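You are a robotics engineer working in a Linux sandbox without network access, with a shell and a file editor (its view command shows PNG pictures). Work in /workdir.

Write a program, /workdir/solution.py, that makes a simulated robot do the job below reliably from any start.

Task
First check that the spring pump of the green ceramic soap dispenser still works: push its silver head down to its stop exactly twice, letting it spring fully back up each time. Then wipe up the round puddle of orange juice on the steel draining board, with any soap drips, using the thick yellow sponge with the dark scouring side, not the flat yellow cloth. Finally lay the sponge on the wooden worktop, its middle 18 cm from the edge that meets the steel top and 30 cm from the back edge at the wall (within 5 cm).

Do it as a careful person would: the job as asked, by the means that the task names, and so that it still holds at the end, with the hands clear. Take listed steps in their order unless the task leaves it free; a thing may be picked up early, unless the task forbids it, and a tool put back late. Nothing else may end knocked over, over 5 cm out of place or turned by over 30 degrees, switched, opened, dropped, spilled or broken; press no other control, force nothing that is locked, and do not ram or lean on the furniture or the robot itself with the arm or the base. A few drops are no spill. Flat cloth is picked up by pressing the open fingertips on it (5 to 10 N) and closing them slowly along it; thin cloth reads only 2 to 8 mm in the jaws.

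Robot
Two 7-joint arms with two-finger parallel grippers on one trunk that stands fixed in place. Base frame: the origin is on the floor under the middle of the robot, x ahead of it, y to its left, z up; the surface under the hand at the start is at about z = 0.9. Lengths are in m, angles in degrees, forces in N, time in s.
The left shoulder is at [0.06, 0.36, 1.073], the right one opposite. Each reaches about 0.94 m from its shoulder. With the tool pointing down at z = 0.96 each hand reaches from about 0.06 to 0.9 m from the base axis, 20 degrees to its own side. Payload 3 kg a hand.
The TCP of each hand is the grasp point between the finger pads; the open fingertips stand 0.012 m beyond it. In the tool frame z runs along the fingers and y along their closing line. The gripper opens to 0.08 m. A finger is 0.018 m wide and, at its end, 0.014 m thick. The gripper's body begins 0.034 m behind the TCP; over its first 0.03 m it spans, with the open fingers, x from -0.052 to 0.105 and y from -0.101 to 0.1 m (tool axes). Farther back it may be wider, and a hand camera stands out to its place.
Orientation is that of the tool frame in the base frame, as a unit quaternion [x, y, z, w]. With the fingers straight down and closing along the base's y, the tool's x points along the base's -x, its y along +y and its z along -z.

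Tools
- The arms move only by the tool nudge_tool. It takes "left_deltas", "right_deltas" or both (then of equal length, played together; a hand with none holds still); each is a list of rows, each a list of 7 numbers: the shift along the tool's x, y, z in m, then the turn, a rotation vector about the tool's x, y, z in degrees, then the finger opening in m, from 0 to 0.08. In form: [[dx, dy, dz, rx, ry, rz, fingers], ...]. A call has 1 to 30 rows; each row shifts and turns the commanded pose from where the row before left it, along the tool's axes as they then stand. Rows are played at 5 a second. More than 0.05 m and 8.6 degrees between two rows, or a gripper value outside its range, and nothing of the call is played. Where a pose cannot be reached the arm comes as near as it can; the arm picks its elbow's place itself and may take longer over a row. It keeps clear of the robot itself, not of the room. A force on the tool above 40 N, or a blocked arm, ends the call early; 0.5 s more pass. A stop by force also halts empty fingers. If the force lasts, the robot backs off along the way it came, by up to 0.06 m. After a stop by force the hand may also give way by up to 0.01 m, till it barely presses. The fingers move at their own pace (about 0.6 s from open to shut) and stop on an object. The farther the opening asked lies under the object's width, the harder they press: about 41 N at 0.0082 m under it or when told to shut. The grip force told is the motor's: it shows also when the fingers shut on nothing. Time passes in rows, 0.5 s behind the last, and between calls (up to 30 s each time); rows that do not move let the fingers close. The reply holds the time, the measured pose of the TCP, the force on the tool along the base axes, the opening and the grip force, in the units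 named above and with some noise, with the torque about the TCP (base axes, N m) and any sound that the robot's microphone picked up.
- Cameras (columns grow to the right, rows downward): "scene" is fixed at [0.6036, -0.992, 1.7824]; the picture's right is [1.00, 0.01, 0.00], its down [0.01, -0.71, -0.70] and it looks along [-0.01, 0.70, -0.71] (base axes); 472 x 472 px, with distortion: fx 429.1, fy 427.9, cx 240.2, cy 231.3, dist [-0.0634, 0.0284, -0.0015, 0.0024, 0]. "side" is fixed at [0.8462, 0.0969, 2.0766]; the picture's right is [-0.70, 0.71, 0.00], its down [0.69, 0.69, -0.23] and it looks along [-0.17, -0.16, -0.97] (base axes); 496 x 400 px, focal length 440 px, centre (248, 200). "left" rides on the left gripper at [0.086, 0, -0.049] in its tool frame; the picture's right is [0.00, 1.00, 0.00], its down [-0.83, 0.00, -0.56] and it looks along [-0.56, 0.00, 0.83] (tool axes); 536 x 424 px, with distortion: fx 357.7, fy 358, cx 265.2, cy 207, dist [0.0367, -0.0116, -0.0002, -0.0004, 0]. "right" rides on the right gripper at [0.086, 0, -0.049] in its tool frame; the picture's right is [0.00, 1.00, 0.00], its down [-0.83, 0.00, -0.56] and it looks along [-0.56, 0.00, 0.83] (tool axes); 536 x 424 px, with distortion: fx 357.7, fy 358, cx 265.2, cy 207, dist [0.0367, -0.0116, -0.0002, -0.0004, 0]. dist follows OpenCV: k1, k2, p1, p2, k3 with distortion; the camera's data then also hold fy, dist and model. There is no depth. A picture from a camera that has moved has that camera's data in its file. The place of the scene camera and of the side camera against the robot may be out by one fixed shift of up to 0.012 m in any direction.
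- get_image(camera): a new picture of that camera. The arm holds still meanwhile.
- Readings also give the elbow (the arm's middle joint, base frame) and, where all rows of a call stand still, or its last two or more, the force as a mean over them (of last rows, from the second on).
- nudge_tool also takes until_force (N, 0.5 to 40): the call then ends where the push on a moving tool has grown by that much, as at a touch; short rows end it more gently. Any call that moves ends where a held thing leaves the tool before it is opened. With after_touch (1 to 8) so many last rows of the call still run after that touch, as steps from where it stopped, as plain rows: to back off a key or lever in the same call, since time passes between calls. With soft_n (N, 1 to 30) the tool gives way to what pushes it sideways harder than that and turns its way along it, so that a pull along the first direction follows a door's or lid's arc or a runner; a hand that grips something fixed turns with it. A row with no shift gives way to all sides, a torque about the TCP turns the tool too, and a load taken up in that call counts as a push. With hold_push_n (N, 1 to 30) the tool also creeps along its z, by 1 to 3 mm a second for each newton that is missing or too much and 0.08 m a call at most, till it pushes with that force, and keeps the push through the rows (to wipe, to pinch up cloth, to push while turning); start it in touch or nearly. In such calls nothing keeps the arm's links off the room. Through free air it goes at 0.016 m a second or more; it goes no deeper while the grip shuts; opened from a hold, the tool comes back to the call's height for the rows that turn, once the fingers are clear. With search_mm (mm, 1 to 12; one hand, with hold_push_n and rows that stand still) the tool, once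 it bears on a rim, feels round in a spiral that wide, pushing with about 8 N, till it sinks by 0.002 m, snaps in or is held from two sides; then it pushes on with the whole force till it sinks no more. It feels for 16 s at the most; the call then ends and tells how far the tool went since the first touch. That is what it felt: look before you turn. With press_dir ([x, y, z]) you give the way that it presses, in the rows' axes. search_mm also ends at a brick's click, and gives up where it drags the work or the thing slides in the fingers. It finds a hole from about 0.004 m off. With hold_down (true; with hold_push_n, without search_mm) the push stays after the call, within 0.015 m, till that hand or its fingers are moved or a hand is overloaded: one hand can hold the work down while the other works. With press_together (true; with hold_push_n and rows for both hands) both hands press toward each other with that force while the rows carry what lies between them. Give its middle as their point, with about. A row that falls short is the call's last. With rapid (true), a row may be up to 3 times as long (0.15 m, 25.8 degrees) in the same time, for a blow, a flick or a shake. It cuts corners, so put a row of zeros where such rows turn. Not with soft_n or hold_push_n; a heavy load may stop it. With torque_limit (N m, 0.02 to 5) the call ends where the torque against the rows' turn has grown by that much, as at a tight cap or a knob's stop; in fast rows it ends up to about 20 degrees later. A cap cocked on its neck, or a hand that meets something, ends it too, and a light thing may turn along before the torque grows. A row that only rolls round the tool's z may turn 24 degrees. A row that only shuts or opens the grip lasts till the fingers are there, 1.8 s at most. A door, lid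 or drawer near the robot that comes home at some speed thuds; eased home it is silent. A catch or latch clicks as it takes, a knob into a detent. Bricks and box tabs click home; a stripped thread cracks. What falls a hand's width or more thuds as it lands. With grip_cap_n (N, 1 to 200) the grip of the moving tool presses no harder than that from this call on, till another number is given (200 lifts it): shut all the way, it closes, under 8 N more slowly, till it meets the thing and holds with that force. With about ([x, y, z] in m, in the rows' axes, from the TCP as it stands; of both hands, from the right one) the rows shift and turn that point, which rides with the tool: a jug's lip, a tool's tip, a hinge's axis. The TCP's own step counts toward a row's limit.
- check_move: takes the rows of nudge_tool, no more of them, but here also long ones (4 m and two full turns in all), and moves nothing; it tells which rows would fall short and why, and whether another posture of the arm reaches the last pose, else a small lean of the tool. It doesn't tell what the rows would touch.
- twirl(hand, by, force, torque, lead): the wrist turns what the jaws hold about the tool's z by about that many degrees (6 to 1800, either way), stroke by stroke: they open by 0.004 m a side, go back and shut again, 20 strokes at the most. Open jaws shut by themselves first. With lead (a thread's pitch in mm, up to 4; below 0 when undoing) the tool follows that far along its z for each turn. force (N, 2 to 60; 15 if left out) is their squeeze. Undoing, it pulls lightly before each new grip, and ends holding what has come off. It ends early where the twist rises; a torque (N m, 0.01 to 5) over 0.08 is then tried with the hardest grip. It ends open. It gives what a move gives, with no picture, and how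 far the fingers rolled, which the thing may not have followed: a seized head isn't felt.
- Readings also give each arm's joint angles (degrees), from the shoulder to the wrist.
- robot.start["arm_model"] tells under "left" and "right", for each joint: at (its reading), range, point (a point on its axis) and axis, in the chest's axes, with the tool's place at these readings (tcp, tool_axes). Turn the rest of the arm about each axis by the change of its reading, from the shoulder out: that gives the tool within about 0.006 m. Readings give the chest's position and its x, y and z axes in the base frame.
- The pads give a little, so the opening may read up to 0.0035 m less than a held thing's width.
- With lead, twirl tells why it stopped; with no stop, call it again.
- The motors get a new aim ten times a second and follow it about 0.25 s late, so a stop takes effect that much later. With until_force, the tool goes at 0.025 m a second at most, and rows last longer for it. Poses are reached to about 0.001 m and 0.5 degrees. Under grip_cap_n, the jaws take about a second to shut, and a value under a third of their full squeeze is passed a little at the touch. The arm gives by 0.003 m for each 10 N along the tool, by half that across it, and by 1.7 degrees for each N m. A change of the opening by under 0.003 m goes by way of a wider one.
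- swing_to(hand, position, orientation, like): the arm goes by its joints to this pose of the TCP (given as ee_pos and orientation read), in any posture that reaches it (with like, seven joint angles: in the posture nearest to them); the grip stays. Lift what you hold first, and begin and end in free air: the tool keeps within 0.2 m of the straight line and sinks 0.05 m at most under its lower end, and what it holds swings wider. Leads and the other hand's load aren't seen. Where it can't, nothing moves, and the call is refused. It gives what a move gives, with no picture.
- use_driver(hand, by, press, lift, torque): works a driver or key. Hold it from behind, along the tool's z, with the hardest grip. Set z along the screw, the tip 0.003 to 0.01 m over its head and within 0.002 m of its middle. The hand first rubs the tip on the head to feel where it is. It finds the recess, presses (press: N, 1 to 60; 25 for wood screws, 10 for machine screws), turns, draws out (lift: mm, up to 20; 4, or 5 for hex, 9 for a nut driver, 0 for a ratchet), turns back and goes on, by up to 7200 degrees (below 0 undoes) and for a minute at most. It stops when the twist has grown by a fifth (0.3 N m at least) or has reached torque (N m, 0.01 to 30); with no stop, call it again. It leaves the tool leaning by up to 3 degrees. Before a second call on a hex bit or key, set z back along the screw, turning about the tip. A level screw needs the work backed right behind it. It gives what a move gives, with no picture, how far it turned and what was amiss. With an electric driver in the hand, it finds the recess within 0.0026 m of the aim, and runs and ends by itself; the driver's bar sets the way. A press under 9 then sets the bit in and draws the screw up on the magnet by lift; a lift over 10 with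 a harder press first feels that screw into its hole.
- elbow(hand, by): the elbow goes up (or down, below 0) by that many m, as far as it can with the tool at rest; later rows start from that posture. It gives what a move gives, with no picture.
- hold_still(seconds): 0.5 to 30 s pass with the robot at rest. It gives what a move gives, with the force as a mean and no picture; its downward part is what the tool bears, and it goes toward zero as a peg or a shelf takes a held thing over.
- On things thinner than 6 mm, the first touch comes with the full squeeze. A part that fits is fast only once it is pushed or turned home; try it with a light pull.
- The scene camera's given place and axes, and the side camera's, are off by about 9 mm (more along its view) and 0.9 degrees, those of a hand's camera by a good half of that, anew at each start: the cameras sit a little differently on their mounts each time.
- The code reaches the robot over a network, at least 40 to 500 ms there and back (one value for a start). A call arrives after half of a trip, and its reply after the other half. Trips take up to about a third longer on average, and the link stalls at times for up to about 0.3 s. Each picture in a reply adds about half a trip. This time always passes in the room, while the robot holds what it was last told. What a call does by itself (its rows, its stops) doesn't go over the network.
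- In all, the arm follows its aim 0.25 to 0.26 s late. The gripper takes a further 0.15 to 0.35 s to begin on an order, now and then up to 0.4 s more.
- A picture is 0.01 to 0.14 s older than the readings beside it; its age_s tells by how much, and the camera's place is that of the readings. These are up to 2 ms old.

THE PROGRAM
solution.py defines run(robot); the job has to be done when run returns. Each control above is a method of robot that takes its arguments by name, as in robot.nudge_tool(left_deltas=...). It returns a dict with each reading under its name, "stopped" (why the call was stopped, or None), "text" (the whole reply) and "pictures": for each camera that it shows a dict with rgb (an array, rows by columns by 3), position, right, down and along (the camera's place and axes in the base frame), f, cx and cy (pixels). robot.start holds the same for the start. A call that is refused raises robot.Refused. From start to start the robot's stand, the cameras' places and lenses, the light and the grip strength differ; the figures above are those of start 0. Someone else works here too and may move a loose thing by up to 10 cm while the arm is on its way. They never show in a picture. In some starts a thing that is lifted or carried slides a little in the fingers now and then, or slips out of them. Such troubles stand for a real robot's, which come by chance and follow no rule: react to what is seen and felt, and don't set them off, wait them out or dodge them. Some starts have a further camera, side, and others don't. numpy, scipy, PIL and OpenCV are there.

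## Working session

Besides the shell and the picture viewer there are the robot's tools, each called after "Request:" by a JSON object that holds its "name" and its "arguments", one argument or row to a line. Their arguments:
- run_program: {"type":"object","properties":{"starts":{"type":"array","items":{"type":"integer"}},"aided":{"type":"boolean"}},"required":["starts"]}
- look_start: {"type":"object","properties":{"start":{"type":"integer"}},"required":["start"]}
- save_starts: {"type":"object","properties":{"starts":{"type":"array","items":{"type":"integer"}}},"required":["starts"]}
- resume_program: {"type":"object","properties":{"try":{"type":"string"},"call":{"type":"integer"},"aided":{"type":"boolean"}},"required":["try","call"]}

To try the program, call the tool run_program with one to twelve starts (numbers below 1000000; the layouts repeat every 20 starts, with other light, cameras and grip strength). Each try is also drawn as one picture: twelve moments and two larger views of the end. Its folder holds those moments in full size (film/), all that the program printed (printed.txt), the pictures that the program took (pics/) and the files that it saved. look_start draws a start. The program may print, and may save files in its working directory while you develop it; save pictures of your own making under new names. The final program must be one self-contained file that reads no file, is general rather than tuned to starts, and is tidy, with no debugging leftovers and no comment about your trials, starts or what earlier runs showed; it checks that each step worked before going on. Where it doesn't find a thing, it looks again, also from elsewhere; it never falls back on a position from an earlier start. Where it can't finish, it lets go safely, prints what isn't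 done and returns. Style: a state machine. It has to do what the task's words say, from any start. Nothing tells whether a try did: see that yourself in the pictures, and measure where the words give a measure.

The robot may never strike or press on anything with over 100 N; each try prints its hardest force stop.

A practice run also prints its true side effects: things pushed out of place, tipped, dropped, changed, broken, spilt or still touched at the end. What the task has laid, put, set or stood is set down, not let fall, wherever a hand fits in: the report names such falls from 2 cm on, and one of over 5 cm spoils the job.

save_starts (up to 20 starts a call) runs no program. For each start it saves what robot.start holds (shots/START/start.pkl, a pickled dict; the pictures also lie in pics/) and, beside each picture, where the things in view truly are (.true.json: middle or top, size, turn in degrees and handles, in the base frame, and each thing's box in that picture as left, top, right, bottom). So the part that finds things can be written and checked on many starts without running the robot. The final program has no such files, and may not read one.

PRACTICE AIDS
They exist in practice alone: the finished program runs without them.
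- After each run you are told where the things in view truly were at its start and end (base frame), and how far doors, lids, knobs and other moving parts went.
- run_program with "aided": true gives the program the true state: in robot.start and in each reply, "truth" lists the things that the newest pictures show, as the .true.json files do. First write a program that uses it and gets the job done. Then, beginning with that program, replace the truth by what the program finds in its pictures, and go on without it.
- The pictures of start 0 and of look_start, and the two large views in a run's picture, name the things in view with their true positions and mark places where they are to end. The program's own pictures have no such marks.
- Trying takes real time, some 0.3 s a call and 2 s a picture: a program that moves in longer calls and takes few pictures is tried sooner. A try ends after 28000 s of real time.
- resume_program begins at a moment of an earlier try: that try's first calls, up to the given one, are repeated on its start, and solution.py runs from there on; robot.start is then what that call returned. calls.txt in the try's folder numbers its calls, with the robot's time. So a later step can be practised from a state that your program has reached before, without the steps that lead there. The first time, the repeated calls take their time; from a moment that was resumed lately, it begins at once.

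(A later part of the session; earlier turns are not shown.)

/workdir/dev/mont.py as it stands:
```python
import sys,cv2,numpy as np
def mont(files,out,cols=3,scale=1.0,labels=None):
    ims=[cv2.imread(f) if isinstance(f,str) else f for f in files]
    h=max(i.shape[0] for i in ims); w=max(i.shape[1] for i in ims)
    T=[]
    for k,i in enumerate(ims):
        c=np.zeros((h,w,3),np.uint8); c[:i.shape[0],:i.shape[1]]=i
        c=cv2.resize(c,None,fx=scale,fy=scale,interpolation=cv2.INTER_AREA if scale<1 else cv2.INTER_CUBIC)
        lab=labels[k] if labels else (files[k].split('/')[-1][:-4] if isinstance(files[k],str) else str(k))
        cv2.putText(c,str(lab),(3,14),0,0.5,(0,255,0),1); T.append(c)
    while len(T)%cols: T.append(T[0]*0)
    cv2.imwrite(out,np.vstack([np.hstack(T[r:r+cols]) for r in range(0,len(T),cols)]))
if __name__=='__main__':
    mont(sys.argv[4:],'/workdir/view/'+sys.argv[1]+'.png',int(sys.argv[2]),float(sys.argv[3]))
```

Request:
{"name": "run_program", "arguments": {
  "starts": [15,16,17,18,19,1021,2342,50763],
  "aided": true
}}

```text
start 15: the program ran to its end; ended at 228 s after 88 calls; force stops 0; side effects: none; picture: runs/007_start15/film.png
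truly, at the start (base frame, m): soap pump middle [0.53, 0.02, 1.053], slid to -0.0 (shut 0.0, open 0.016); scouring sponge middle [0.807, 0.203, 0.924]; narrow wooden worktop top [0.57, -0.43, 0.9], turned -90.0 degrees; tap spout middle [0.698, 0.548, 1.173], turned to 35.1 degrees (shut 35.0, open -45.0); soap dispenser middle [0.545, 0.02, 0.96], turned -90.0 degrees; bottle cap middle [0.813, 0.514, 1.07], turned -43.0 degrees; sponge cloth middle [0.747, 0.179, 0.899]
truly, at the end (base frame, m): soap pump middle [0.53, 0.02, 1.053], slid to -0.0 (shut 0.0, open 0.016); scouring sponge middle [0.606, -0.264, 0.921]; narrow wooden worktop top [0.57, -0.43, 0.9], turned -90.0 degrees; tap spout middle [0.698, 0.548, 1.173], turned to 35.1 degrees (shut 35.0, open -45.0); mug middle [0.43, -0.52, 0.947], turned 150.0 degrees
truly, parts that move: soap pump slides from 0 (shut) to 16 (open) mm: -0 at the start, -0 to 16 on the way, -0 at the end; tap spout turns from 35 (shut) to -45 (open) degrees: 35.1 at the start, 35.1 to 35.1 on the way, 35.1 at the end; tap mixer knob turns from 0 (shut) to 60 (open) degrees: 0 at the start, 0 to 0 on the way, 0 at the end
The sponge lies 0.166 m from the steel and 0.301 m from the wall.
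Done.

start 16: the program ran to its end; ended at 125 s after 78 calls; force stops 10, the hardest at 55 N; side effects: spilled 4 ml or g; spout was changed; spout is still touched; picture: runs/007_start16/film.png
truly, at the start (base frame, m): soap pump middle [0.53, -0.03, 1.053], slid to -0.0 (shut 0.0, open 0.016); scouring sponge middle [0.807, 0.153, 0.924]; narrow wooden worktop top [0.57, -0.48, 0.9], turned -90.0 degrees; soap dispenser middle [0.545, -0.03, 0.96], turned -90.0 degrees; tumbler middle [0.47, -0.41, 0.946], turned -90.0 degrees
truly, at the end (base frame, m): soap pump middle [0.53, -0.03, 1.053], slid to -0.0 (shut 0.0, open 0.016); scouring sponge middle [0.352, -0.197, 0.921]; narrow wooden worktop top [0.57, -0.48, 0.9], turned -90.0 degrees; tap spout middle [0.692, 0.509, 1.173], turned to 21.1 degrees (shut 35.0, open -45.0); bottle cap middle [0.814, 0.463, 1.07], turned -43.0 degrees; bottle cap middle [0.846, 0.524, 1.064], turned -52.0 degrees; dish soap bottle middle [0.814, 0.463, 0.987], turned -43.0 degrees; tap lever middle [0.74, 0.587, 1.007], turned to 0.0 degrees (shut 0.0, open 32.0); dish soap bottle middle [0.846, 0.524, 0.984], turned -52.0 degrees; sponge cloth middle [0.748, 0.13, 0.899]; mug middle [0.43, -0.57, 0.947], turned 150.0 degrees; tumbler middle [0.47, -0.41, 0.946], turned -90.0 degrees
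truly, parts that move: soap pump slides from 0 (shut) to 16 (open) mm: -0 at the start, -0 to 16 on the way, -0 at the end; tap spout turns from 35 (shut) to -45 (open) degrees: 35.1 at the start, 21.1 to 35.1 on the way, 21.1 at the end; tap lever turns from 0 (shut) to 32 (open) degrees: 0 at the start, 0 to 0 on the way, 0 at the end; tap mixer knob turns from 0 (shut) to 60 (open) degrees: 0 at the start, 0 to 0 on the way, 0 at the end
APPROACH: the sponge is not where it was seen
APPROACH: the sponge is not where it was seen
SURVEY: the left hand was stopped: stopped in row 3 (left hand): the force on the tool passed its limit at 40 N (the readings are from after the stop); the commanded pose is now the measured one
SURVEY: the left hand was stopped: stopped in row 2 (left hand): the force on the tool passed its limit at 40 N (the readings are from after the stop); the commanded pose is now the measured one
SURVEY: the left hand was stopped: stopped in row 2 (left hand): the force on the tool passed its limit at 41 N (the readings are from after the stop); the commanded pose is now the measured one
SURVEY: the left hand was stopped: stopped in row 2 (left hand): the force on the tool passed its limit at 42 N (the readings are from after the stop); the commanded pose is now the measured one
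SURVEY: the left hand was stopped: stopped in row 2 (left hand): the force on the tool passed its limit at 44 N (the readings are from after the stop); the commanded pose is now the measured one
SURVEY: the left hand was stopped: stopped in row 2 (left hand): the force on the tool passed its limit at 43 N (the readings are from after the stop); the commanded pose is now the measured one
SURVEY: the left hand was stopped: stopped in row 2 (left hand): the force on the tool passed its limit at 42 N (the readings are from after the stop); the commanded pose is now the measured one
SURVEY: the left hand was stopped: stopped in row 2 (left hand): the force on the tool passed its limit at 55 N (the readings are from after the stop); the commanded pose is now the measured one
SURVEY: the left hand was stopped: stopped in row 2 (left hand): the force on the tool passed its limit at 40 N (the readings are from after the stop); the commanded pose is now the measured one
The hands could not be parked: the left hand was stopped: stopped in row 2 (left hand): the force on the tool passed its limit at 40 N (the readings are from after the stop); the commanded pose is now the measured one
Not done: wiping the draining board; laying the sponge on the worktop

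start 17: the program ran to its end; ended at 199 s after 86 calls; force stops 0; side effects: none; picture: runs/007_start17/film.png
truly, at the start (base frame, m): soap pump middle [0.53, 0.02, 1.053], slid to -0.0 (shut 0.0, open 0.016); scouring sponge middle [0.807, 0.203, 0.924]; narrow wooden worktop top [0.57, -0.43, 0.9], turned -90.0 degrees; tap spout middle [0.698, 0.548, 1.173], turned to 35.1 degrees (shut 35.0, open -45.0); tumbler middle [0.47, -0.36, 0.946], turned -90.0 degrees; glass cleaner spray trigger middle [0.818, -0.528, 1.125], turned to -0.0 degrees (shut 0.0, open 20.0); soap dispenser middle [0.545, 0.02, 0.96], turned -90.0 degrees; dish brush middle [0.61, -0.46, 0.92], turned -78.0 degrees; sink plug middle [0.825, -0.275, 0.915], turned -90.0 degrees
truly, at the end (base frame, m): soap pump middle [0.53, 0.019, 1.053], slid to -0.0 (shut 0.0, open 0.016); scouring sponge middle [0.589, -0.261, 0.921]; narrow wooden worktop top [0.57, -0.43, 0.9], turned -90.0 degrees; tap spout middle [0.698, 0.548, 1.173], turned to 35.1 degrees (shut 35.0, open -45.0); mug middle [0.43, -0.52, 0.947], turned 150.0 degrees
truly, parts that move: soap pump slides from 0 (shut) to 16 (open) mm: -0 at the start, -0 to 16 on the way, -0 at the end; tap spout turns from 35 (shut) to -45 (open) degrees: 35.1 at the start, 35.1 to 35.1 on the way, 35.1 at the end; glass cleaner spray trigger turns from 0 (shut) to 20 (open) degrees: -0 at the start, -0 to -0 on the way, -0 at the end
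The sponge lies 0.160 m from the steel and 0.302 m from the wall.
Done.

start 18: the program ran to its end; ended at 201 s after 91 calls; force stops 0; side effects: none; picture: runs/007_start18/film.png
truly, at the start (base frame, m): soap pump middle [0.53, -0.03, 1.053], slid to -0.0 (shut 0.0, open 0.016); scouring sponge middle [0.807, 0.153, 0.924]; narrow wooden worktop top [0.57, -0.48, 0.9], turned -90.0 degrees; soap dispenser middle [0.545, -0.03, 0.96], turned -90.0 degrees
truly, at the end (base frame, m): soap pump middle [0.53, -0.03, 1.053], slid to -0.0 (shut 0.0, open 0.016); scouring sponge middle [0.599, -0.311, 0.921]; narrow wooden worktop top [0.57, -0.48, 0.9], turned -90.0 degrees; tap spout middle [0.698, 0.498, 1.173], turned to 35.1 degrees (shut 35.0, open -45.0); mug middle [0.43, -0.57, 0.947], turned 150.0 degrees; tumbler middle [0.47, -0.41, 0.946], turned -90.0 degrees
truly, parts that move: soap pump slides from 0 (shut) to 16 (open) mm: -0 at the start, -0 to 16 on the way, -0 at the end; tap spout turns from 35 (shut) to -45 (open) degrees: 35.1 at the start, 35.1 to 35.1 on the way, 35.1 at the end; tap lever turns from 0 (shut) to 32 (open) degrees: 0 at the start, 0 to 0 on the way, 0 at the end; glass cleaner spray trigger turns from 0 (shut) to 20 (open) degrees: -0 at the start, -0 to -0 on the way, -0 at the end
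The sponge lies 0.164 m from the steel and 0.300 m from the wall.
Done.

start 19: the program ran to its end; ended at 206 s after 85 calls; force stops 0; side effects: none; picture: runs/007_start19/film.png
truly, at the start (base frame, m): soap pump middle [0.53, 0.02, 1.053], slid to -0.0 (shut 0.0, open 0.016); scouring sponge middle [0.807, 0.203, 0.924]; narrow wooden worktop top [0.57, -0.43, 0.9], turned -90.0 degrees; tumbler middle [0.47, -0.36, 0.946], turned -90.0 degrees; tap spout middle [0.698, 0.548, 1.173], turned to 35.1 degrees (shut 35.0, open -45.0)
truly, at the end (base frame, m): soap pump middle [0.53, 0.02, 1.053], slid to -0.0 (shut 0.0, open 0.016); scouring sponge middle [0.593, -0.261, 0.921]; narrow wooden worktop top [0.57, -0.43, 0.9], turned -90.0 degrees; tap spout middle [0.698, 0.548, 1.173], turned to 35.1 degrees (shut 35.0, open -45.0); mug middle [0.43, -0.52, 0.947], turned 150.0 degrees
truly, parts that move: soap pump slides from 0 (shut) to 16 (open) mm: -0 at the start, -0 to 16 on the way, -0 at the end; tap spout turns from 35 (shut) to -45 (open) degrees: 35.1 at the start, 35.1 to 35.1 on the way, 35.1 at the end; tap lever turns from 0 (shut) to 32 (open) degrees: 0 at the start, 0 to 0 on the way, 0 at the end; tap mixer knob turns from 0 (shut) to 60 (open) degrees: 0 at the start, 0 to 0 on the way, 0 at the end
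The sponge lies 0.165 m from the steel and 0.302 m from the wall.
Done.

start 1021: the program ran to its end; ended at 279 s after 118 calls; force stops 0; side effects: none; picture: runs/007_start1021/film.png
truly, at the start (base frame, m): soap pump middle [0.53, -0.03, 1.053], slid to -0.0 (shut 0.0, open 0.016); scouring sponge middle [0.807, 0.153, 0.924]; narrow wooden worktop top [0.57, -0.48, 0.9], turned -90.0 degrees; soap dispenser middle [0.545, -0.03, 0.96], turned -90.0 degrees; tumbler middle [0.47, -0.41, 0.946], turned -90.0 degrees
truly, at the end (base frame, m): soap pump middle [0.53, -0.03, 1.053], slid to -0.0 (shut 0.0, open 0.016); scouring sponge middle [0.603, -0.309, 0.921]; narrow wooden worktop top [0.57, -0.48, 0.9], turned -90.0 degrees; tap spout middle [0.696, 0.501, 1.173], turned to 30.5 degrees (shut 35.0, open -45.0); mug middle [0.43, -0.57, 0.947], turned 150.0 degrees; tumbler middle [0.47, -0.41, 0.946], turned -90.0 degrees
truly, parts that move: soap pump slides from 0 (shut) to 16 (open) mm: -0 at the start, -0 to 16 on the way, -0 at the end; tap spout turns from 35 (shut) to -45 (open) degrees: 35.1 at the start, 30.5 to 35.1 on the way, 30.5 at the end; tap lever turns from 0 (shut) to 32 (open) degrees: 0 at the start, 0 to 0 on the way, 0 at the end; tap mixer knob turns from 0 (shut) to 60 (open) degrees: 0 at the start, 0 to 0 on the way, 0 at the end; glass cleaner spray trigger turns from 0 (shut) to 20 (open) degrees: -0 at the start, -0 to -0 on the way, -0 at the end
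APPROACH: the sponge is not where it was seen
APPROACH: the sponge is not where it was seen
APPROACH: the sponge is not where it was seen
APPROACH: the sponge is not where it was seen
The sponge lies 0.158 m from the steel and 0.300 m from the wall.
Done.

start 2342: the program ran to its end; ended at 192 s after 88 calls; force stops 0; side effects: none; picture: runs/007_start2342/film.png
truly, at the start (base frame, m): soap pump middle [0.53, 0.02, 1.053], slid to -0.0 (shut 0.0, open 0.016); scouring sponge middle [0.807, 0.203, 0.924]; narrow wooden worktop top [0.57, -0.43, 0.9], turned -90.0 degrees; tumbler middle [0.47, -0.36, 0.946], turned -90.0 degrees; soap dispenser middle [0.545, 0.02, 0.96], turned -90.0 degrees; sink plug middle [0.825, -0.275, 0.915], turned -90.0 degrees; dish brush middle [0.61, -0.46, 0.92], turned -78.0 degrees; tap spout middle [0.698, 0.548, 1.173], turned to 35.1 degrees (shut 35.0, open -45.0); glass cleaner spray middle [0.8, -0.56, 1.035], turned -120.0 degrees; mug middle [0.43, -0.52, 0.947], turned 150.0 degrees; sponge cloth middle [0.747, 0.179, 0.899]
truly, at the end (base frame, m): soap pump middle [0.53, 0.02, 1.053], slid to -0.0 (shut 0.0, open 0.016); scouring sponge middle [0.601, -0.261, 0.921]; narrow wooden worktop top [0.57, -0.43, 0.9], turned -90.0 degrees; tap spout middle [0.698, 0.548, 1.173], turned to 35.1 degrees (shut 35.0, open -45.0); mug middle [0.43, -0.52, 0.947], turned 150.0 degrees
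truly, parts that move: soap pump slides from 0 (shut) to 16 (open) mm: -0 at the start, -0 to 16 on the way, -0 at the end; tap spout turns from 35 (shut) to -45 (open) degrees: 35.1 at the start, 35.1 to 35.1 on the way, 35.1 at the end
The sponge lies 0.163 m from the steel and 0.300 m from the wall.
Done.

start 50763: the program ran to its end; ended at 224 s after 89 calls; force stops 0; side effects: none; picture: runs/007_start50763/film.png
truly, at the start (base frame, m): soap pump middle [0.58, 0.02, 1.053], slid to -0.0 (shut 0.0, open 0.016); scouring sponge middle [0.857, 0.203, 0.924]; narrow wooden worktop top [0.62, -0.43, 0.9], turned -90.0 degrees; soap dispenser middle [0.595, 0.02, 0.96], turned -90.0 degrees; tumbler middle [0.52, -0.36, 0.946], turned -90.0 degrees; glass cleaner spray trigger middle [0.868, -0.528, 1.125], turned to -0.0 degrees (shut 0.0, open 20.0); dish brush middle [0.66, -0.46, 0.92], turned -78.0 degrees; mug middle [0.48, -0.52, 0.947], turned 150.0 degrees; tap spout middle [0.748, 0.548, 1.173], turned to 35.1 degrees (shut 35.0, open -45.0); sponge cloth middle [0.797, 0.179, 0.899]; glass cleaner spray middle [0.85, -0.56, 1.035], turned -120.0 degrees
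truly, at the end (base frame, m): soap pump middle [0.58, 0.02, 1.053], slid to -0.0 (shut 0.0, open 0.016); scouring sponge middle [0.646, -0.265, 0.921]; narrow wooden worktop top [0.62, -0.43, 0.9], turned -90.0 degrees; mug middle [0.48, -0.52, 0.947], turned 150.0 degrees
truly, parts that move: soap pump slides from 0 (shut) to 16 (open) mm: -0 at the start, -0 to 16 on the way, -0 at the end; glass cleaner spray trigger turns from 0 (shut) to 20 (open) degrees: -0 at the start, -0 to -0 on the way, -0 at the end; tap spout turns from 35 (shut) to -45 (open) degrees: 35.1 at the start, 35.1 to 35.1 on the way, 35.1 at the end
The sponge lies 0.163 m from the steel and 0.300 m from the wall.
Done.
```

```bash
cd /workdir; for s in 16 1021; do echo == $s; sed -n '/^HAND_OVER/,$p' runs/007_start$s/log.txt | grep -v 'truth soap\|truth tumbler' | sed 's/\[\[.*//; s/F \[[^]]*\]//; s/g 0.0[0-9]* [0-9.]*//; s/Dispenser([^)]*)[^)]*))//' | cut -c1-150 | grep -v '^RECOVER\|cpu 0.0 *$' | head -42; done
```

```text
== 16
HAND_OVER
  t71.6 l 30  [0.3704, 0.0063, 0.9534]   J [61, 1, -7, 136, -23, 54, 38] 
      truth scouring sponge ([0.37, 0.013, 0.94], None, 0.966) 
  t74.8 l 13  [0.3536, -0.2009, 0.9533]   J [72, 28, -6, 95, -14, 69, 42] 
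      truth scouring sponge ([0.353, -0.195, 0.941], None, 0.967) 
  t77.9 l 18 ['until_force'] [0.3537, -0.2019, 0.9339]   J [72, 30, -6, 96, -14, 67, 43] stopped in row 13 (left hand): the force on the tool changed 
      truth scouring sponge ([0.353, -0.196, 0.923], None, 0.948) 
  t80.1 l 5  [0.3536, -0.2018, 0.934]   J [72, 30, -6, 96, -14, 67, 43] 
      truth scouring sponge ([0.352, -0.197, 0.921], None, 0.942) 
  t82.7 l 10  [0.3202, -0.2581, 1.114]   J [74, 32, -3, 66, -13, 96, 41] 
  = cpu 1.5   
SURVEY
  t85.5 l 11  [0.3586, 0.1801, 1.3302]   J [60, -35, -18, 112, -10, 102, 43] 
  t87.5 r 7  [0.3589, -0.1779, 1.3302]   J [5, -34, 16, 111, 9, 102, 21] 
  look left 8
  look right 9
  = cpu 0.5  Sponge(xy=array([0.697, 0.357]), yaw=30) [ 0.59 -0.33]
APPROACH
  t90.2 r 7  [0.3212, -0.462, 1.3491]   J [1, -43, -11, 114, -8, 108, -10] 
  t92.8 l 10  [0.6959, 0.3569, 1.1164]   J [42, 21, -50, 92, 16, 75, 20] 
  look left 10
  = cpu 0.3  Sponge(xy=array([0.7241, 0.3687]), yaw=97.94347190856934) 
APPROACH
  t96.8 l 15  [0.7242, 0.3682, 1.1142]   J [25, 22, -32, 85, 12, 76, -90] 
  look left 11
  !! Trouble('the sponge is not where it was seen')
  = cpu 0.4  None 
SURVEY
  t100.1 l 11  [0.3601, 0.1774, 1.3277]   J [36, -32, -3, 112, -2, 100, 34] 
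  t102.1 r 7  [0.3592, -0.1792, 1.3291]   J [5, -34, 17, 111, 9, 102, 21] 
  look left 12
  look right 13
  t105.0 l 3  [0.4701, 0.2012, 1.3609]   J [33, -16, -10, 92, -3, 103, 24] 
  t106.2 r 3  [0.4696, -0.1994, 1.3601]   J [2, -16, 16, 92, 4, 104, 18] 
  look left 14
  look right 15
  = cpu 1.2  Sponge(xy=array([0.704, 0.357]), yaw=30) [ 0.594 -0.334]
APPROACH
  t108.8 r 7  [0.322, -0.4608, 1.3477]   J [-4, -43, -9, 115, -6, 108, -12] 
  t111.3 l 9  [0.7036, 0.3575, 1.1129]   J [22, 17, -25, 92, 7, 73, 26] 
  look left 16
  = cpu 0.4  Sponge(xy=array([0.725, 0.392]), yaw=100) 
== 1021
HAND_OVER
  t84.7 l 30  [0.3735, 0.0043, 0.9531]   J [71, 3, -17, 133, -19, 57, 46] 
      truth scouring sponge ([0.373, 0.011, 0.938], None, 0.965) 
  t88.8 l 13  [0.3724, -0.2026, 0.9526]   J [77, 30, -14, 94, -11, 68, 39] 
      truth scouring sponge ([0.373, -0.196, 0.938], None, 0.964) 
  t91.8 l 18 ['until_force'] [0.3739, -0.2031, 0.9366]   J [76, 31, -13, 94, -11, 66, 40] stopped in row 11 (left hand): the force on the tool changed
      truth scouring sponge ([0.373, -0.197, 0.923], None, 0.949) 
  t94.2 l 5  [0.3736, -0.2028, 0.936]   J [76, 32, -13, 94, -11, 66, 40] 
      truth scouring sponge ([0.372, -0.198, 0.921], None, 0.942) 
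  t97.0 l 10  [0.3393, -0.2583, 1.1155]   J [78, 34, -11, 64, -10, 95, 38] 
  = cpu 1.6   
SURVEY
  t100.8 l 11  [0.358, 0.178, 1.3312]   J [67, -36, -22, 111, -13, 103, 46] 
  t103.7 r 7  [0.3593, -0.1815, 1.3283]   J [7, -34, 15, 112, 8, 102, 21] 
  look left 8
  look right 9
  = cpu 0.5  Sponge(xy=array([0.69 , 0.357]), yaw=30) [ 0.602 -0.334]
APPROACH
  t108.0 r 7  [0.3206, -0.4588, 1.3504]   J [3, -44, -12, 114, -8, 109, -8] 
  t111.5 l 10  [0.6912, 0.3585, 1.115]   J [49, 22, -57, 94, 19, 74, 18] 
  look left 10
  = cpu 0.4  Sponge(xy=array([0.724 , 0.3691]), yaw=99.6197280883789) 
APPROACH
  t116.7 l 14  [0.7222, 0.3716, 1.115]   J [31, 24, -40, 86, 16, 76, -90] 
  look left 11
  !! Trouble('the sponge is not where it was seen')
  = cpu 0.4  None 
SURVEY
  t121.1 l 11  [0.3631, 0.1764, 1.3305]   J [42, -32, -7, 111, -4, 101, 36] 
  t123.3 r 7  [0.3598, -0.1798, 1.3301]   J [7, -34, 15, 111, 9, 102, 21] 
  look left 12
  look right 13
  = cpu 0.5  Sponge(xy=array([0.697, 0.357]), yaw=90) [ 0.602 -0.334]
APPROACH
  t126.8 r 7  [0.3182, -0.4594, 1.3523]   J [3, -44, -12, 114, -8, 109, -8] 
  t130.7 l 12  [0.6964, 0.3587, 1.1159]   J [38, 19, -44, 93, 14, 74, -98] 
  look left 14
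  !! Trouble('the sponge is not where it was seen')
  = cpu 0.3  None 
SURVEY
  t135.4 l 12  [0.3583, 0.1796, 1.3274]   J [45, -33, -9, 112, -5, 101, 37] 
  t137.6 r 7  [0.3614, -0.1811, 1.3292]   J [7, -34, 15, 111, 8, 102, 21] 
```

```bash
cd /workdir; python3 dev/mont.py a 4 0.7 runs/007_start16/v{08,09,10,11,12,13,14,15}.png
```

```text
(no output)
```

View /workdir/view/a.png

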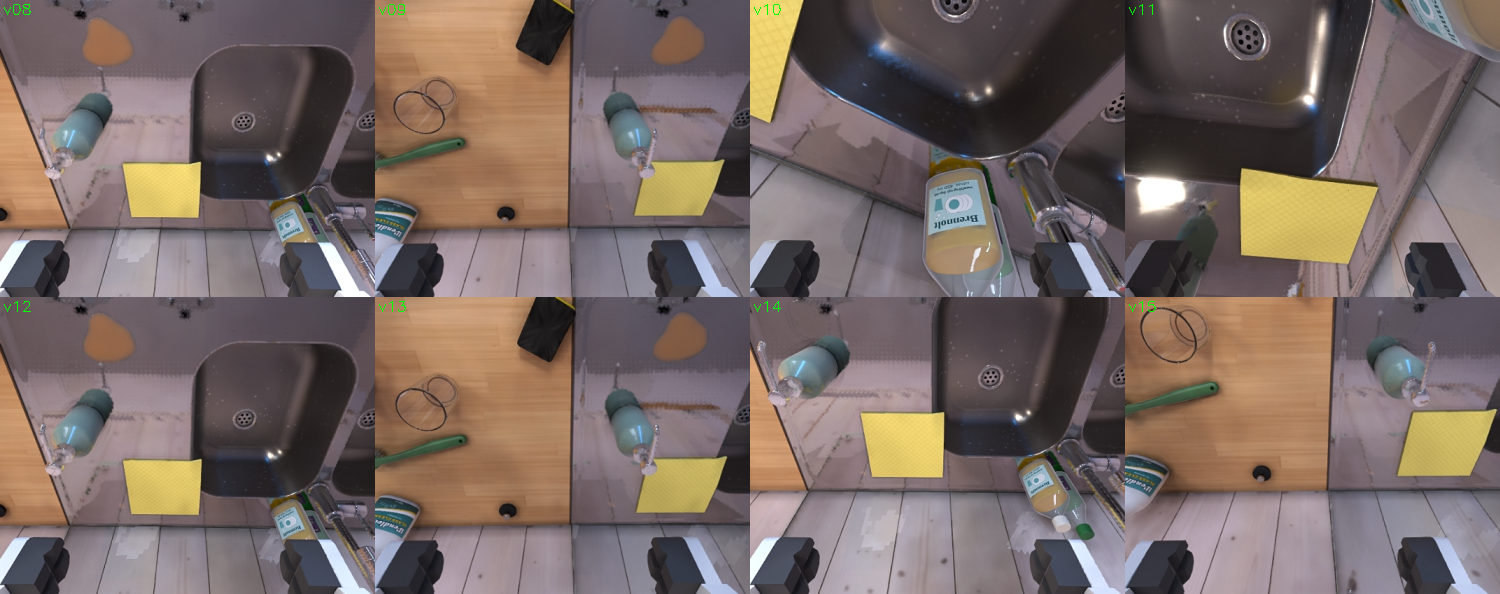

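```bash
cd /workdir/dev; ls; cat build.sh; cat p1_head.py; cat p2_vision.py
```

```text
build.sh
camlib.py
col.py
e1.py
e2.py
e3.py
e4.py
final.py
fing.py
ld.py
lib0.py
mont.py
p1_head.py
p2_old.py
p2_vision.py
p3_move.py
p4_job.py
tail.py
td.py
tp.py
ts.py
tv.py
#!/bin/sh
cd /workdir/dev
cat p1_head.py p2_vision.py p3_move.py p4_job.py > final.py
if [ "$1" = final ]; then cp final.py ../solution.py; else cat final.py tail.py $2 > ../solution.py; fi
python3 -m py_compile ../solution.py; wc -l final.py
"""Test the soap pump twice, wipe the draining board, lay the sponge on the worktop.

The job runs as a state machine (class Job). Every place is measured with the hand
cameras; the constants only describe the robot and the sizes and looks of the things.
Lengths are in metres, angles in degrees, forces in newtons.
"""
from collections import Counter
from dataclasses import dataclass
from enum import Enum, auto
from itertools import product

import cv2
import numpy as np
from numpy.linalg import norm
from scipy import ndimage, sparse, stats
from scipy.sparse.csgraph import dijkstra
from scipy.spatial import ConvexHull
from scipy.spatial.transform import Rotation

# The task
STROKES = 2
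FROM_SEAM, FROM_WALL = 0.18, 0.30

# The things; heights count from SURFACE
SURFACE = 0.9
SPONGE_LENGTH, SPONGE_WIDTH, SPONGE_HEIGHT = 0.088, 0.065, 0.044
SCOURER_HEIGHT = 0.039
BOTTLE_RADIUS, BOTTLE_HEIGHT = 0.036, 0.13
HEAD_HEIGHT, HEAD_RADIUS = 0.162, 0.013
SPOUT_HEIGHT, SPOUT_LENGTH, SPOUT_RADIUS = 0.153, 0.076, 0.004
DRIP_RADIUS = 0.044
RIM_WIDTH = 0.035

# The robot
OPEN = 0.08
FINGERTIP_REACH = 0.012
SHOULDER = np.array([0.06, 0.36, 1.073])
ARM_LENGTH, WRIST_BACK, WRIST_ASIDE = 0.715, 0.21, 0.088
HAND_SECTION = np.array([(-0.052, 0.101), (0.052, 0.101), (0.105, 0.045),
                         (0.105, -0.045), (0.052, -0.101), (-0.052, -0.101)])
HAND_BACK = 0.034
DOWN = Rotation.from_quat([0, 1, 0, 0])
UP = np.array([0.0, 0.0, 1.0])

# The way of working; LOOKOUTS and PARK are the left hand's and are mirrored for the right
LOOKOUTS = ((0.36, 0.18, 1.33), (0.47, 0.20, 1.36), (0.28, 0.26, 1.40))
PARK = (0.32, 0.46, 1.35)
ABOVE_ALL = SURFACE + HEAD_HEIGHT + 0.053
LOWEST = SURFACE + FINGERTIP_REACH + 0.006
CARRY_LIFT = 0.018
SQUEEZE = 0.026
HOLD_FORCE, TOUCH_FORCE, WIPE_FORCE, STOP_FORCE = 4.0, 2.5, 5.0, 16.0
MAX_VISITS = 12


# ---------------------------------------------------------------- geometry

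def heading(angle):
    """Level unit vector(s) at an angle."""
    return np.stack([np.cos(np.radians(angle)), np.sin(np.radians(angle))], -1)


def bearing(vector):
    return np.degrees(np.arctan2(vector[..., 1], vector[..., 0]))


def wrap(angle, period=360.0):
    return (angle + period / 2) % period - period / 2


def level_axes(yaw):
    """Rows: the level unit vectors ahead and to the left at this yaw."""
    return heading(np.array([yaw, yaw + 90]))


def turn(yaw):
    return Rotation.from_rotvec(np.radians(yaw) * UP)


def lean(direction, angle):
    """Rotation that tips an upright thing toward a level direction."""
    return Rotation.from_rotvec(np.radians(angle) * np.cross(UP, at(direction, 0)))


def at(xy, z):
    """Points xy set at the height z."""
    x, y, z = np.broadcast_arrays(np.asarray(xy)[..., 0], np.asarray(xy)[..., 1], z)
    return np.stack([x, y, z], -1).astype(float)


def disc(radius):
    return cv2.getStructuringElement(cv2.MORPH_ELLIPSE, (2 * radius + 1, 2 * radius + 1))


def opened(mask, radius):
    return cv2.morphologyEx(mask.astype(np.uint8), cv2.MORPH_OPEN, disc(radius)) > 0


def closed(mask, radius):
    return cv2.morphologyEx(mask.astype(np.uint8), cv2.MORPH_CLOSE, disc(radius)) > 0


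def largest(mask):
    labels, count = ndimage.label(mask)
    return labels == 1 + np.argmax(np.bincount(labels.ravel())[1:]) if count else mask


def convex(mask):
    hull = np.zeros(mask.shape, np.uint8)
    cv2.fillConvexPoly(hull, cv2.convexHull(cv2.findNonZero(mask.astype(np.uint8))), 1)
    return hull > 0


class Grid:
    """Cells over the counter; rows run along x and columns along y."""

    def __init__(self, low, high, step):
        self.low, self.step = np.asarray(low, float), step
        axes = [np.arange(a, b + step / 2, step) for a, b in zip(low, high)]
        self.xy = np.stack(np.meshgrid(*axes, indexing="ij"), -1)

    @classmethod
    def around(cls, centre, reach, step):
        return cls(np.asarray(centre) - reach, np.asarray(centre) + reach, step)

    def best(self, score):
        return self.xy[np.unravel_index(np.argmax(score), score.shape)]

    def cells(self, xy):
        index = np.rint((np.asarray(xy) - self.low) / self.step).astype(int)
        index = np.clip(index, 0, np.array(self.xy.shape[:2]) - 1)
        return index[..., 0], index[..., 1]

    def spanned_by(self, xy):
        """Mask of the convex area between some points."""
        mask = np.zeros(self.xy.shape[:2], bool)
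        mask[self.cells(xy)] = True
        return convex(mask)

    def distance_to(self, mask):
        return ndimage.distance_transform_edt(~mask) * self.step if mask.any() else np.ones(mask.shape)

    def values(self, field, xy):
        """Bilinear values of a field at points shaped (..., n, 2)."""
        index = ((xy - self.low) / self.step).astype(np.float32).reshape(-1, xy.shape[-2], 2)
        return cv2.remap(field.astype(np.float32), index[..., 1], index[..., 0], cv2.INTER_LINEAR,
                         borderMode=cv2.BORDER_REPLICATE).reshape(xy.shape[:-1])


COUNTER = Grid((0.2, -0.7), (1.1, 0.5), 0.004)
SEARCH = Grid((0.2, -0.7), (1.1, 0.5), 0.007)
PLACES = Grid((0.26, -0.6), (0.98, 0.36), 0.016)
YAWS = np.arange(-165, 166, 15)


# ---------------------------------------------------------------- seeing

# Outline of one dark fingertip in an exactly mounted hand camera, jaws open:
# image x, image y (at focal length 1), depth, and the outward normal.
FINGERTIP = np.array([
    [0.440, 0.349, 0.092, 0.0, -1.0], [0.460, 0.349, 0.092, 0.0, -1.0],
    [0.480, 0.349, 0.092, 0.0, -1.0], [0.500, 0.349, 0.092, 0.0, -1.0],
    [0.407, 0.375, 0.097, -1.0, 0.0], [0.392, 0.410, 0.101, -1.0, 0.0],
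    [0.390, 0.430, 0.102, -1.0, 0.0], [0.391, 0.450, 0.102, -1.0, 0.0],
    [0.395, 0.470, 0.100, -1.0, 0.0], [0.401, 0.490, 0.098, -1.0, 0.1],
    [0.540, 0.370, 0.089, 0.9, -0.4], [0.561, 0.410, 0.084, 0.9, -0.4]])


def to_pixels(picture, local):
    """Pixels of points given in the camera's axes."""
    depth = np.maximum(local[..., 2], 1e-3)
    x, y = (np.clip(local[..., i] / depth, -1.2, 1.2) for i in (0, 1))
    k1, k2, p1, p2, k3 = picture.get("dist", np.zeros(5))
    r = x * x + y * y
    scale = 1 + r * (k1 + r * (k2 + r * k3))
    u = x * scale + 2 * p1 * x * y + p2 * (r + 2 * x * x)
    v = y * scale + 2 * p2 * x * y + p1 * (r + 2 * y * y)
    return np.stack([u * picture["f"] + picture["cx"],
                     v * picture.get("fy", picture["f"]) + picture["cy"]], -1)


def read_pixels(image, pixels):
    """Bilinear values of an image, 0 outside it."""
    return ndimage.map_coordinates(image, [pixels[..., 1], pixels[..., 0]], np.float32, order=1)


def mounting_error(picture):
    """Shift of a hand camera along its own axes, found from where it sees the open fingertips."""
    grey = np.log(cv2.GaussianBlur(picture["rgb"].mean(2), (0, 0), 1.0) + 10)
    outline = np.vstack([FINGERTIP, FINGERTIP * [-1, 1, 1, -1, 1]])
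    shift = np.zeros(3)
    for step, band in ((0.002, 0.014), (0.0004, 0.006)):
        shifts = shift + step * np.array(list(product(range(-6, 7), range(-6, 7), range(-10, 11))))
        outer, inner = (
            read_pixels(grey, to_pixels(
                picture, at(outline[:, :2] + side * outline[:, 3:], 1) * outline[:, 2:3] - shifts[:, None]))
            for side in (band, -band))
        score = (np.tanh(2 * (outer - inner)) * (inner > 0) * (outer > 0)).mean(1)
        shift = shifts[np.argmax(score)]
    return shift, score.max()


def neutral_colour(picture):
    """Colour of the greyer half of a picture, which stands for the camera's cast."""
    colours = picture["rgb"][::4, ::4].reshape(-1, 3).astype(np.float32) + 1
    colours = colours[(colours.max(1) > 0.5 * np.median(colours.max(1))) & (colours.max(1) < 250)]
    saturation = 1 - colours.min(1) / colours.max(1)
    return np.median(colours[saturation <= np.median(saturation)], 0)


class View:
    """A hand camera's picture with its corrected place and its colour masks."""

    def __init__(self, picture, shift, neutral, fingers):
        self.picture = picture
        self.axes = np.array([picture["right"], picture["down"], picture["along"]])
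        self.origin = np.asarray(picture["position"]) + shift @ self.axes
        hidden = np.zeros(picture["rgb"].shape[:2], np.uint8)
        for corners in fingers:
            cv2.fillConvexPoly(hidden, cv2.convexHull(self.project(corners).astype(np.int32)), 1)
        self.seen = hidden == 0
        rgb = cv2.GaussianBlur(picture["rgb"].astype(np.float32), (0, 0), 1.0) / neutral
        hue, saturation, self.value = cv2.split(cv2.cvtColor(rgb, cv2.COLOR_RGB2HSV))
        red, green, blue = cv2.split(rgb)
        self.teal = self.seen & (green - red > 0.045 * (green + red + 0.05)) & (blue > 0.8 * green)
        self.dark = self.seen & (self.value < 0.42)
        self.yellow = self.seen & (hue > 42) & (hue < 75) & (saturation > 0.72) & ~self.dark
        self.orange = self.seen & (hue > 15) & (hue < 44) & (saturation > 0.27) & (self.value > 0.55)

    def project(self, points):
        return to_pixels(self.picture, (points - self.origin) @ self.axes.T)

    def sample(self, image, points):
        return read_pixels(image.astype(np.float32), self.project(points))


@dataclass
class Dispenser:
    xy: np.ndarray
    spout: float            # heading of the spout

    def drips(self):
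        """Cells of COUNTER that soap from the spout may spread over."""
        relative = COUNTER.xy - self.xy
        return ((norm(relative - SPOUT_LENGTH * heading(self.spout), axis=-1) < DRIP_RADIUS)
                & (norm(relative, axis=-1) > BOTTLE_RADIUS + 0.006))


@dataclass
class Sponge:
    xy: np.ndarray
    yaw: float              # heading of its long side

    def corners(self, margin=0.0):
        half = np.array([SPONGE_LENGTH, SPONGE_WIDTH]) / 2 + margin
        return self.xy + np.array(list(product((-1, 1), repeat=2))) * half @ level_axes(self.yaw)

    def covers(self, xy, margin):
        half = np.array([SPONGE_LENGTH, SPONGE_WIDTH]) / 2 + margin
        return np.all(np.abs((xy - self.xy) @ level_axes(self.yaw).T) < half, -1)

    def hides(self, view):
        """Cells of COUNTER that it hides in a view."""
        foot, eye = self.corners(0.012), view.origin
        stretch = (eye[2] - SURFACE) / (eye[2] - SURFACE - SPONGE_HEIGHT)
        return COUNTER.spanned_by(np.vstack([foot, eye[:2] + (foot - eye[:2]) * stretch]))

    def lies_like(self, other, tolerance):
        return norm(self.xy - other.xy) < tolerance and abs(wrap(self.yaw - other.yaw, 180)) < 12


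def bottle_match(view, xy, band):
    """How well a teal cylinder standing at each xy fits the outline in the view."""
    sight = xy - view.origin[:2]
    distance = np.maximum(norm(sight, axis=-1, keepdims=True), 1.5 * BOTTLE_RADIUS)
    across = sight[..., ::-1] * [-1, 1] / distance
    half = BOTTLE_RADIUS / np.sqrt(1 - (BOTTLE_RADIUS / distance) ** 2)
    heights = SURFACE + np.linspace(0.005, 0.075, 5)

    def teal(offset):
        return view.sample(view.teal, at((xy + offset * across)[..., None, :], heights)).mean(-1)

    return sum(teal(side * (half - band)) - teal(side * (half + band)) for side in (-1, 1)) / 2


def find_bottle(views, near=None):
    """Axis of the dispenser where all the views agree on it, or None."""
    grid = Grid((0.3, -0.4), (1.0, 0.4), 0.008) if near is None else Grid.around(near, 0.024, 0.004)
    score = np.min([bottle_match(view, grid.xy, 0.012) for view in views], 0)
    if score.max() < 0.5:
        return None
    grid = Grid.around(grid.best(ndimage.gaussian_filter(score, 1.0)), 0.015, 0.001)
    score = sum(bottle_match(view, grid.xy, band) for view in views for band in (0.002, 0.004, 0.007))
    return grid.best(ndimage.gaussian_filter(score, 1.5))


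def find_spout(views, xy):
    """Heading of the chrome spout: the spoke round the head that is a bright ridge in every view."""
    angles = np.arange(0.0, 360.0, 2.0)
    spokes = heading(angles)[:, None, None] * np.linspace(0.028, SPOUT_LENGTH - 0.012, 10)[:, None, None]
    across = heading(angles + 90)[:, None, None] * np.linspace(-0.009, 0.009, 19)[:, None]
    points = at(xy + spokes + across, SURFACE + SPOUT_HEIGHT)
    score = 0
    for view in views:
        profile = np.log(view.sample(view.picture["rgb"][..., 0] * view.seen, points) + 5)
        flanks = np.maximum(profile[..., :3].min(2), profile[..., -3:].min(2))
        ridge = np.median(profile[..., 6:13].max(2) - flanks, 1)
        score = score + np.log(np.maximum(ridge, 0) + 0.03)
    return angles[np.argmax(ndimage.gaussian_filter1d(score, 1.5, mode="wrap"))]


def find_sponge(view, expected=None):
    """The scouring side: a dark rectangle of the sponge's size beside yellow or where expected, or None."""
    height = SURFACE + SCOURER_HEIGHT
    dark, light, yellow = (view.sample(mask, at(SEARCH.xy, height))
                           for mask in (view.dark, view.seen & ~view.dark, view.yellow))
    likely = cv2.blur(yellow, (19, 19)) > 0.008
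    if expected:
        likely |= expected.covers(SEARCH.xy, 0)
    window = Grid.around((0, 0), 11 * SEARCH.step, SEARCH.step).xy
    best, rough = 0.65, None
    for yaw in range(0, 180, 10):
        inside, edge, outside = (Sponge(np.zeros(2), yaw).covers(window, m) for m in (-0.004, 0.005, 0.015))
        ring = outside & ~edge
        score = (cv2.filter2D(dark, -1, inside / inside.sum())
                 * cv2.filter2D(light, -1, ring / ring.sum()) * likely)
        if score.max() > best:
            best, rough = score.max(), Sponge(SEARCH.best(score), yaw)
    if rough is None:
        return None
    grid = Grid.around(rough.xy, 0.07, 0.001)
    top = largest(opened((view.sample(view.dark, at(grid.xy, height)) > 0.5) & rough.covers(grid.xy, 0.012), 3))
    centre, sides, angle = cv2.minAreaRect((grid.xy[top] * 1000).astype(np.float32))
    if np.abs(np.sort(sides) / 1000 - (SPONGE_WIDTH, SPONGE_LENGTH)).max() > 0.017:
        return rough
    return Sponge(np.array(centre) / 1000, angle + (90 if sides[1] > sides[0] else 0))


def edge_line(mask, seen, axis):
    """A point and the direction of a mask's straight far edge along x (axis 0) or y (axis 1)."""
    beyond = np.roll(seen & ~mask, -3, axis)
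    last = mask.shape[axis] - 1 - np.argmax(np.flip(mask, axis), axis)
    lines = np.arange(len(last))
    cells = (last, lines) if axis == 0 else (lines, last)
    points = COUNTER.xy[cells][mask[cells] & beyond[cells]]
    if len(points) < 25:
        return None
    slope, offset = stats.siegelslopes(points[:, axis] + COUNTER.step / 2, points[:, 1 - axis])
    point, direction = np.array([offset, 0.0]), np.array([slope, 1.0]) / np.hypot(slope, 1)
    return (point, direction) if axis == 0 else (point[::-1], direction[::-1])


@dataclass
class Worktop:
    corner: np.ndarray      # where the seam with the steel meets the wall
    to_wall: np.ndarray     # unit vectors
    to_steel: np.ndarray
    wood: np.ndarray        # cells of COUNTER: the top, and what stands on it
    clutter: np.ndarray

    @property
    def goal(self):
        return self.corner - FROM_WALL * self.to_wall - FROM_SEAM * self.to_steel

    def from_wall(self, xy):
        return (self.corner - xy) @ self.to_wall

    def from_seam(self, xy):
        return (self.corner - xy) @ self.to_steel


def find_worktop(view):
    """The wooden top with its two edges and the things on it, or None."""
    points = at(COUNTER.xy, SURFACE)
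    seen = view.sample(view.seen, points) > 0.99
    bare = view.sample(view.orange, points) > 0.5
    wood = largest(opened(bare, 2))
    back, seam = edge_line(wood, seen, 0), edge_line(wood, seen, 1)
    if wood.sum() * COUNTER.step ** 2 < 0.06 or back is None or seam is None or abs(back[1] @ seam[1]) > 0.1:
        return None
    along = np.linalg.solve(np.column_stack([back[1], -seam[1]]), seam[0] - back[0])[0]
    to_wall = heading((bearing(seam[1]) + bearing(back[1]) - 90) / 2)
    top = Worktop(back[0] + along * back[1], to_wall, to_wall[::-1] * [-1, 1], convex(wood), wood)
    glass = cv2.morphologyEx(view.value, cv2.MORPH_BLACKHAT, disc(4)) > 0.15 * view.value
    glass = view.sample(cv2.dilate(glass.astype(np.uint8), disc(1)), points) > 0.3
    inner = ndimage.binary_erosion(top.wood & seen, disc(3))
    top.clutter = opened(ndimage.binary_fill_holes(closed((glass | ~bare) & inner, 3)), 1)
    return top


def juice_cells(view, top):
    """Cells of COUNTER on the steel that look orange; mirror images may be among them."""
    steel = (top.from_seam(COUNTER.xy) < -0.015) & (top.from_wall(COUNTER.xy) > 0.03)
    return steel & (view.sample(view.orange, at(COUNTER.xy, SURFACE)) > 0.5)


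def find_puddle(views, top):
    """Cells of the round orange patch that lies at the same place in all the views, or None."""
    masks = [juice_cells(view, top) for view in views]
    core = largest(opened(np.all(masks, 0), 3))
    if core.sum() * COUNTER.step ** 2 < 0.0008:
        return None
    return opened(np.any(masks, 0), 3) & ndimage.binary_dilation(core, disc(4))
```

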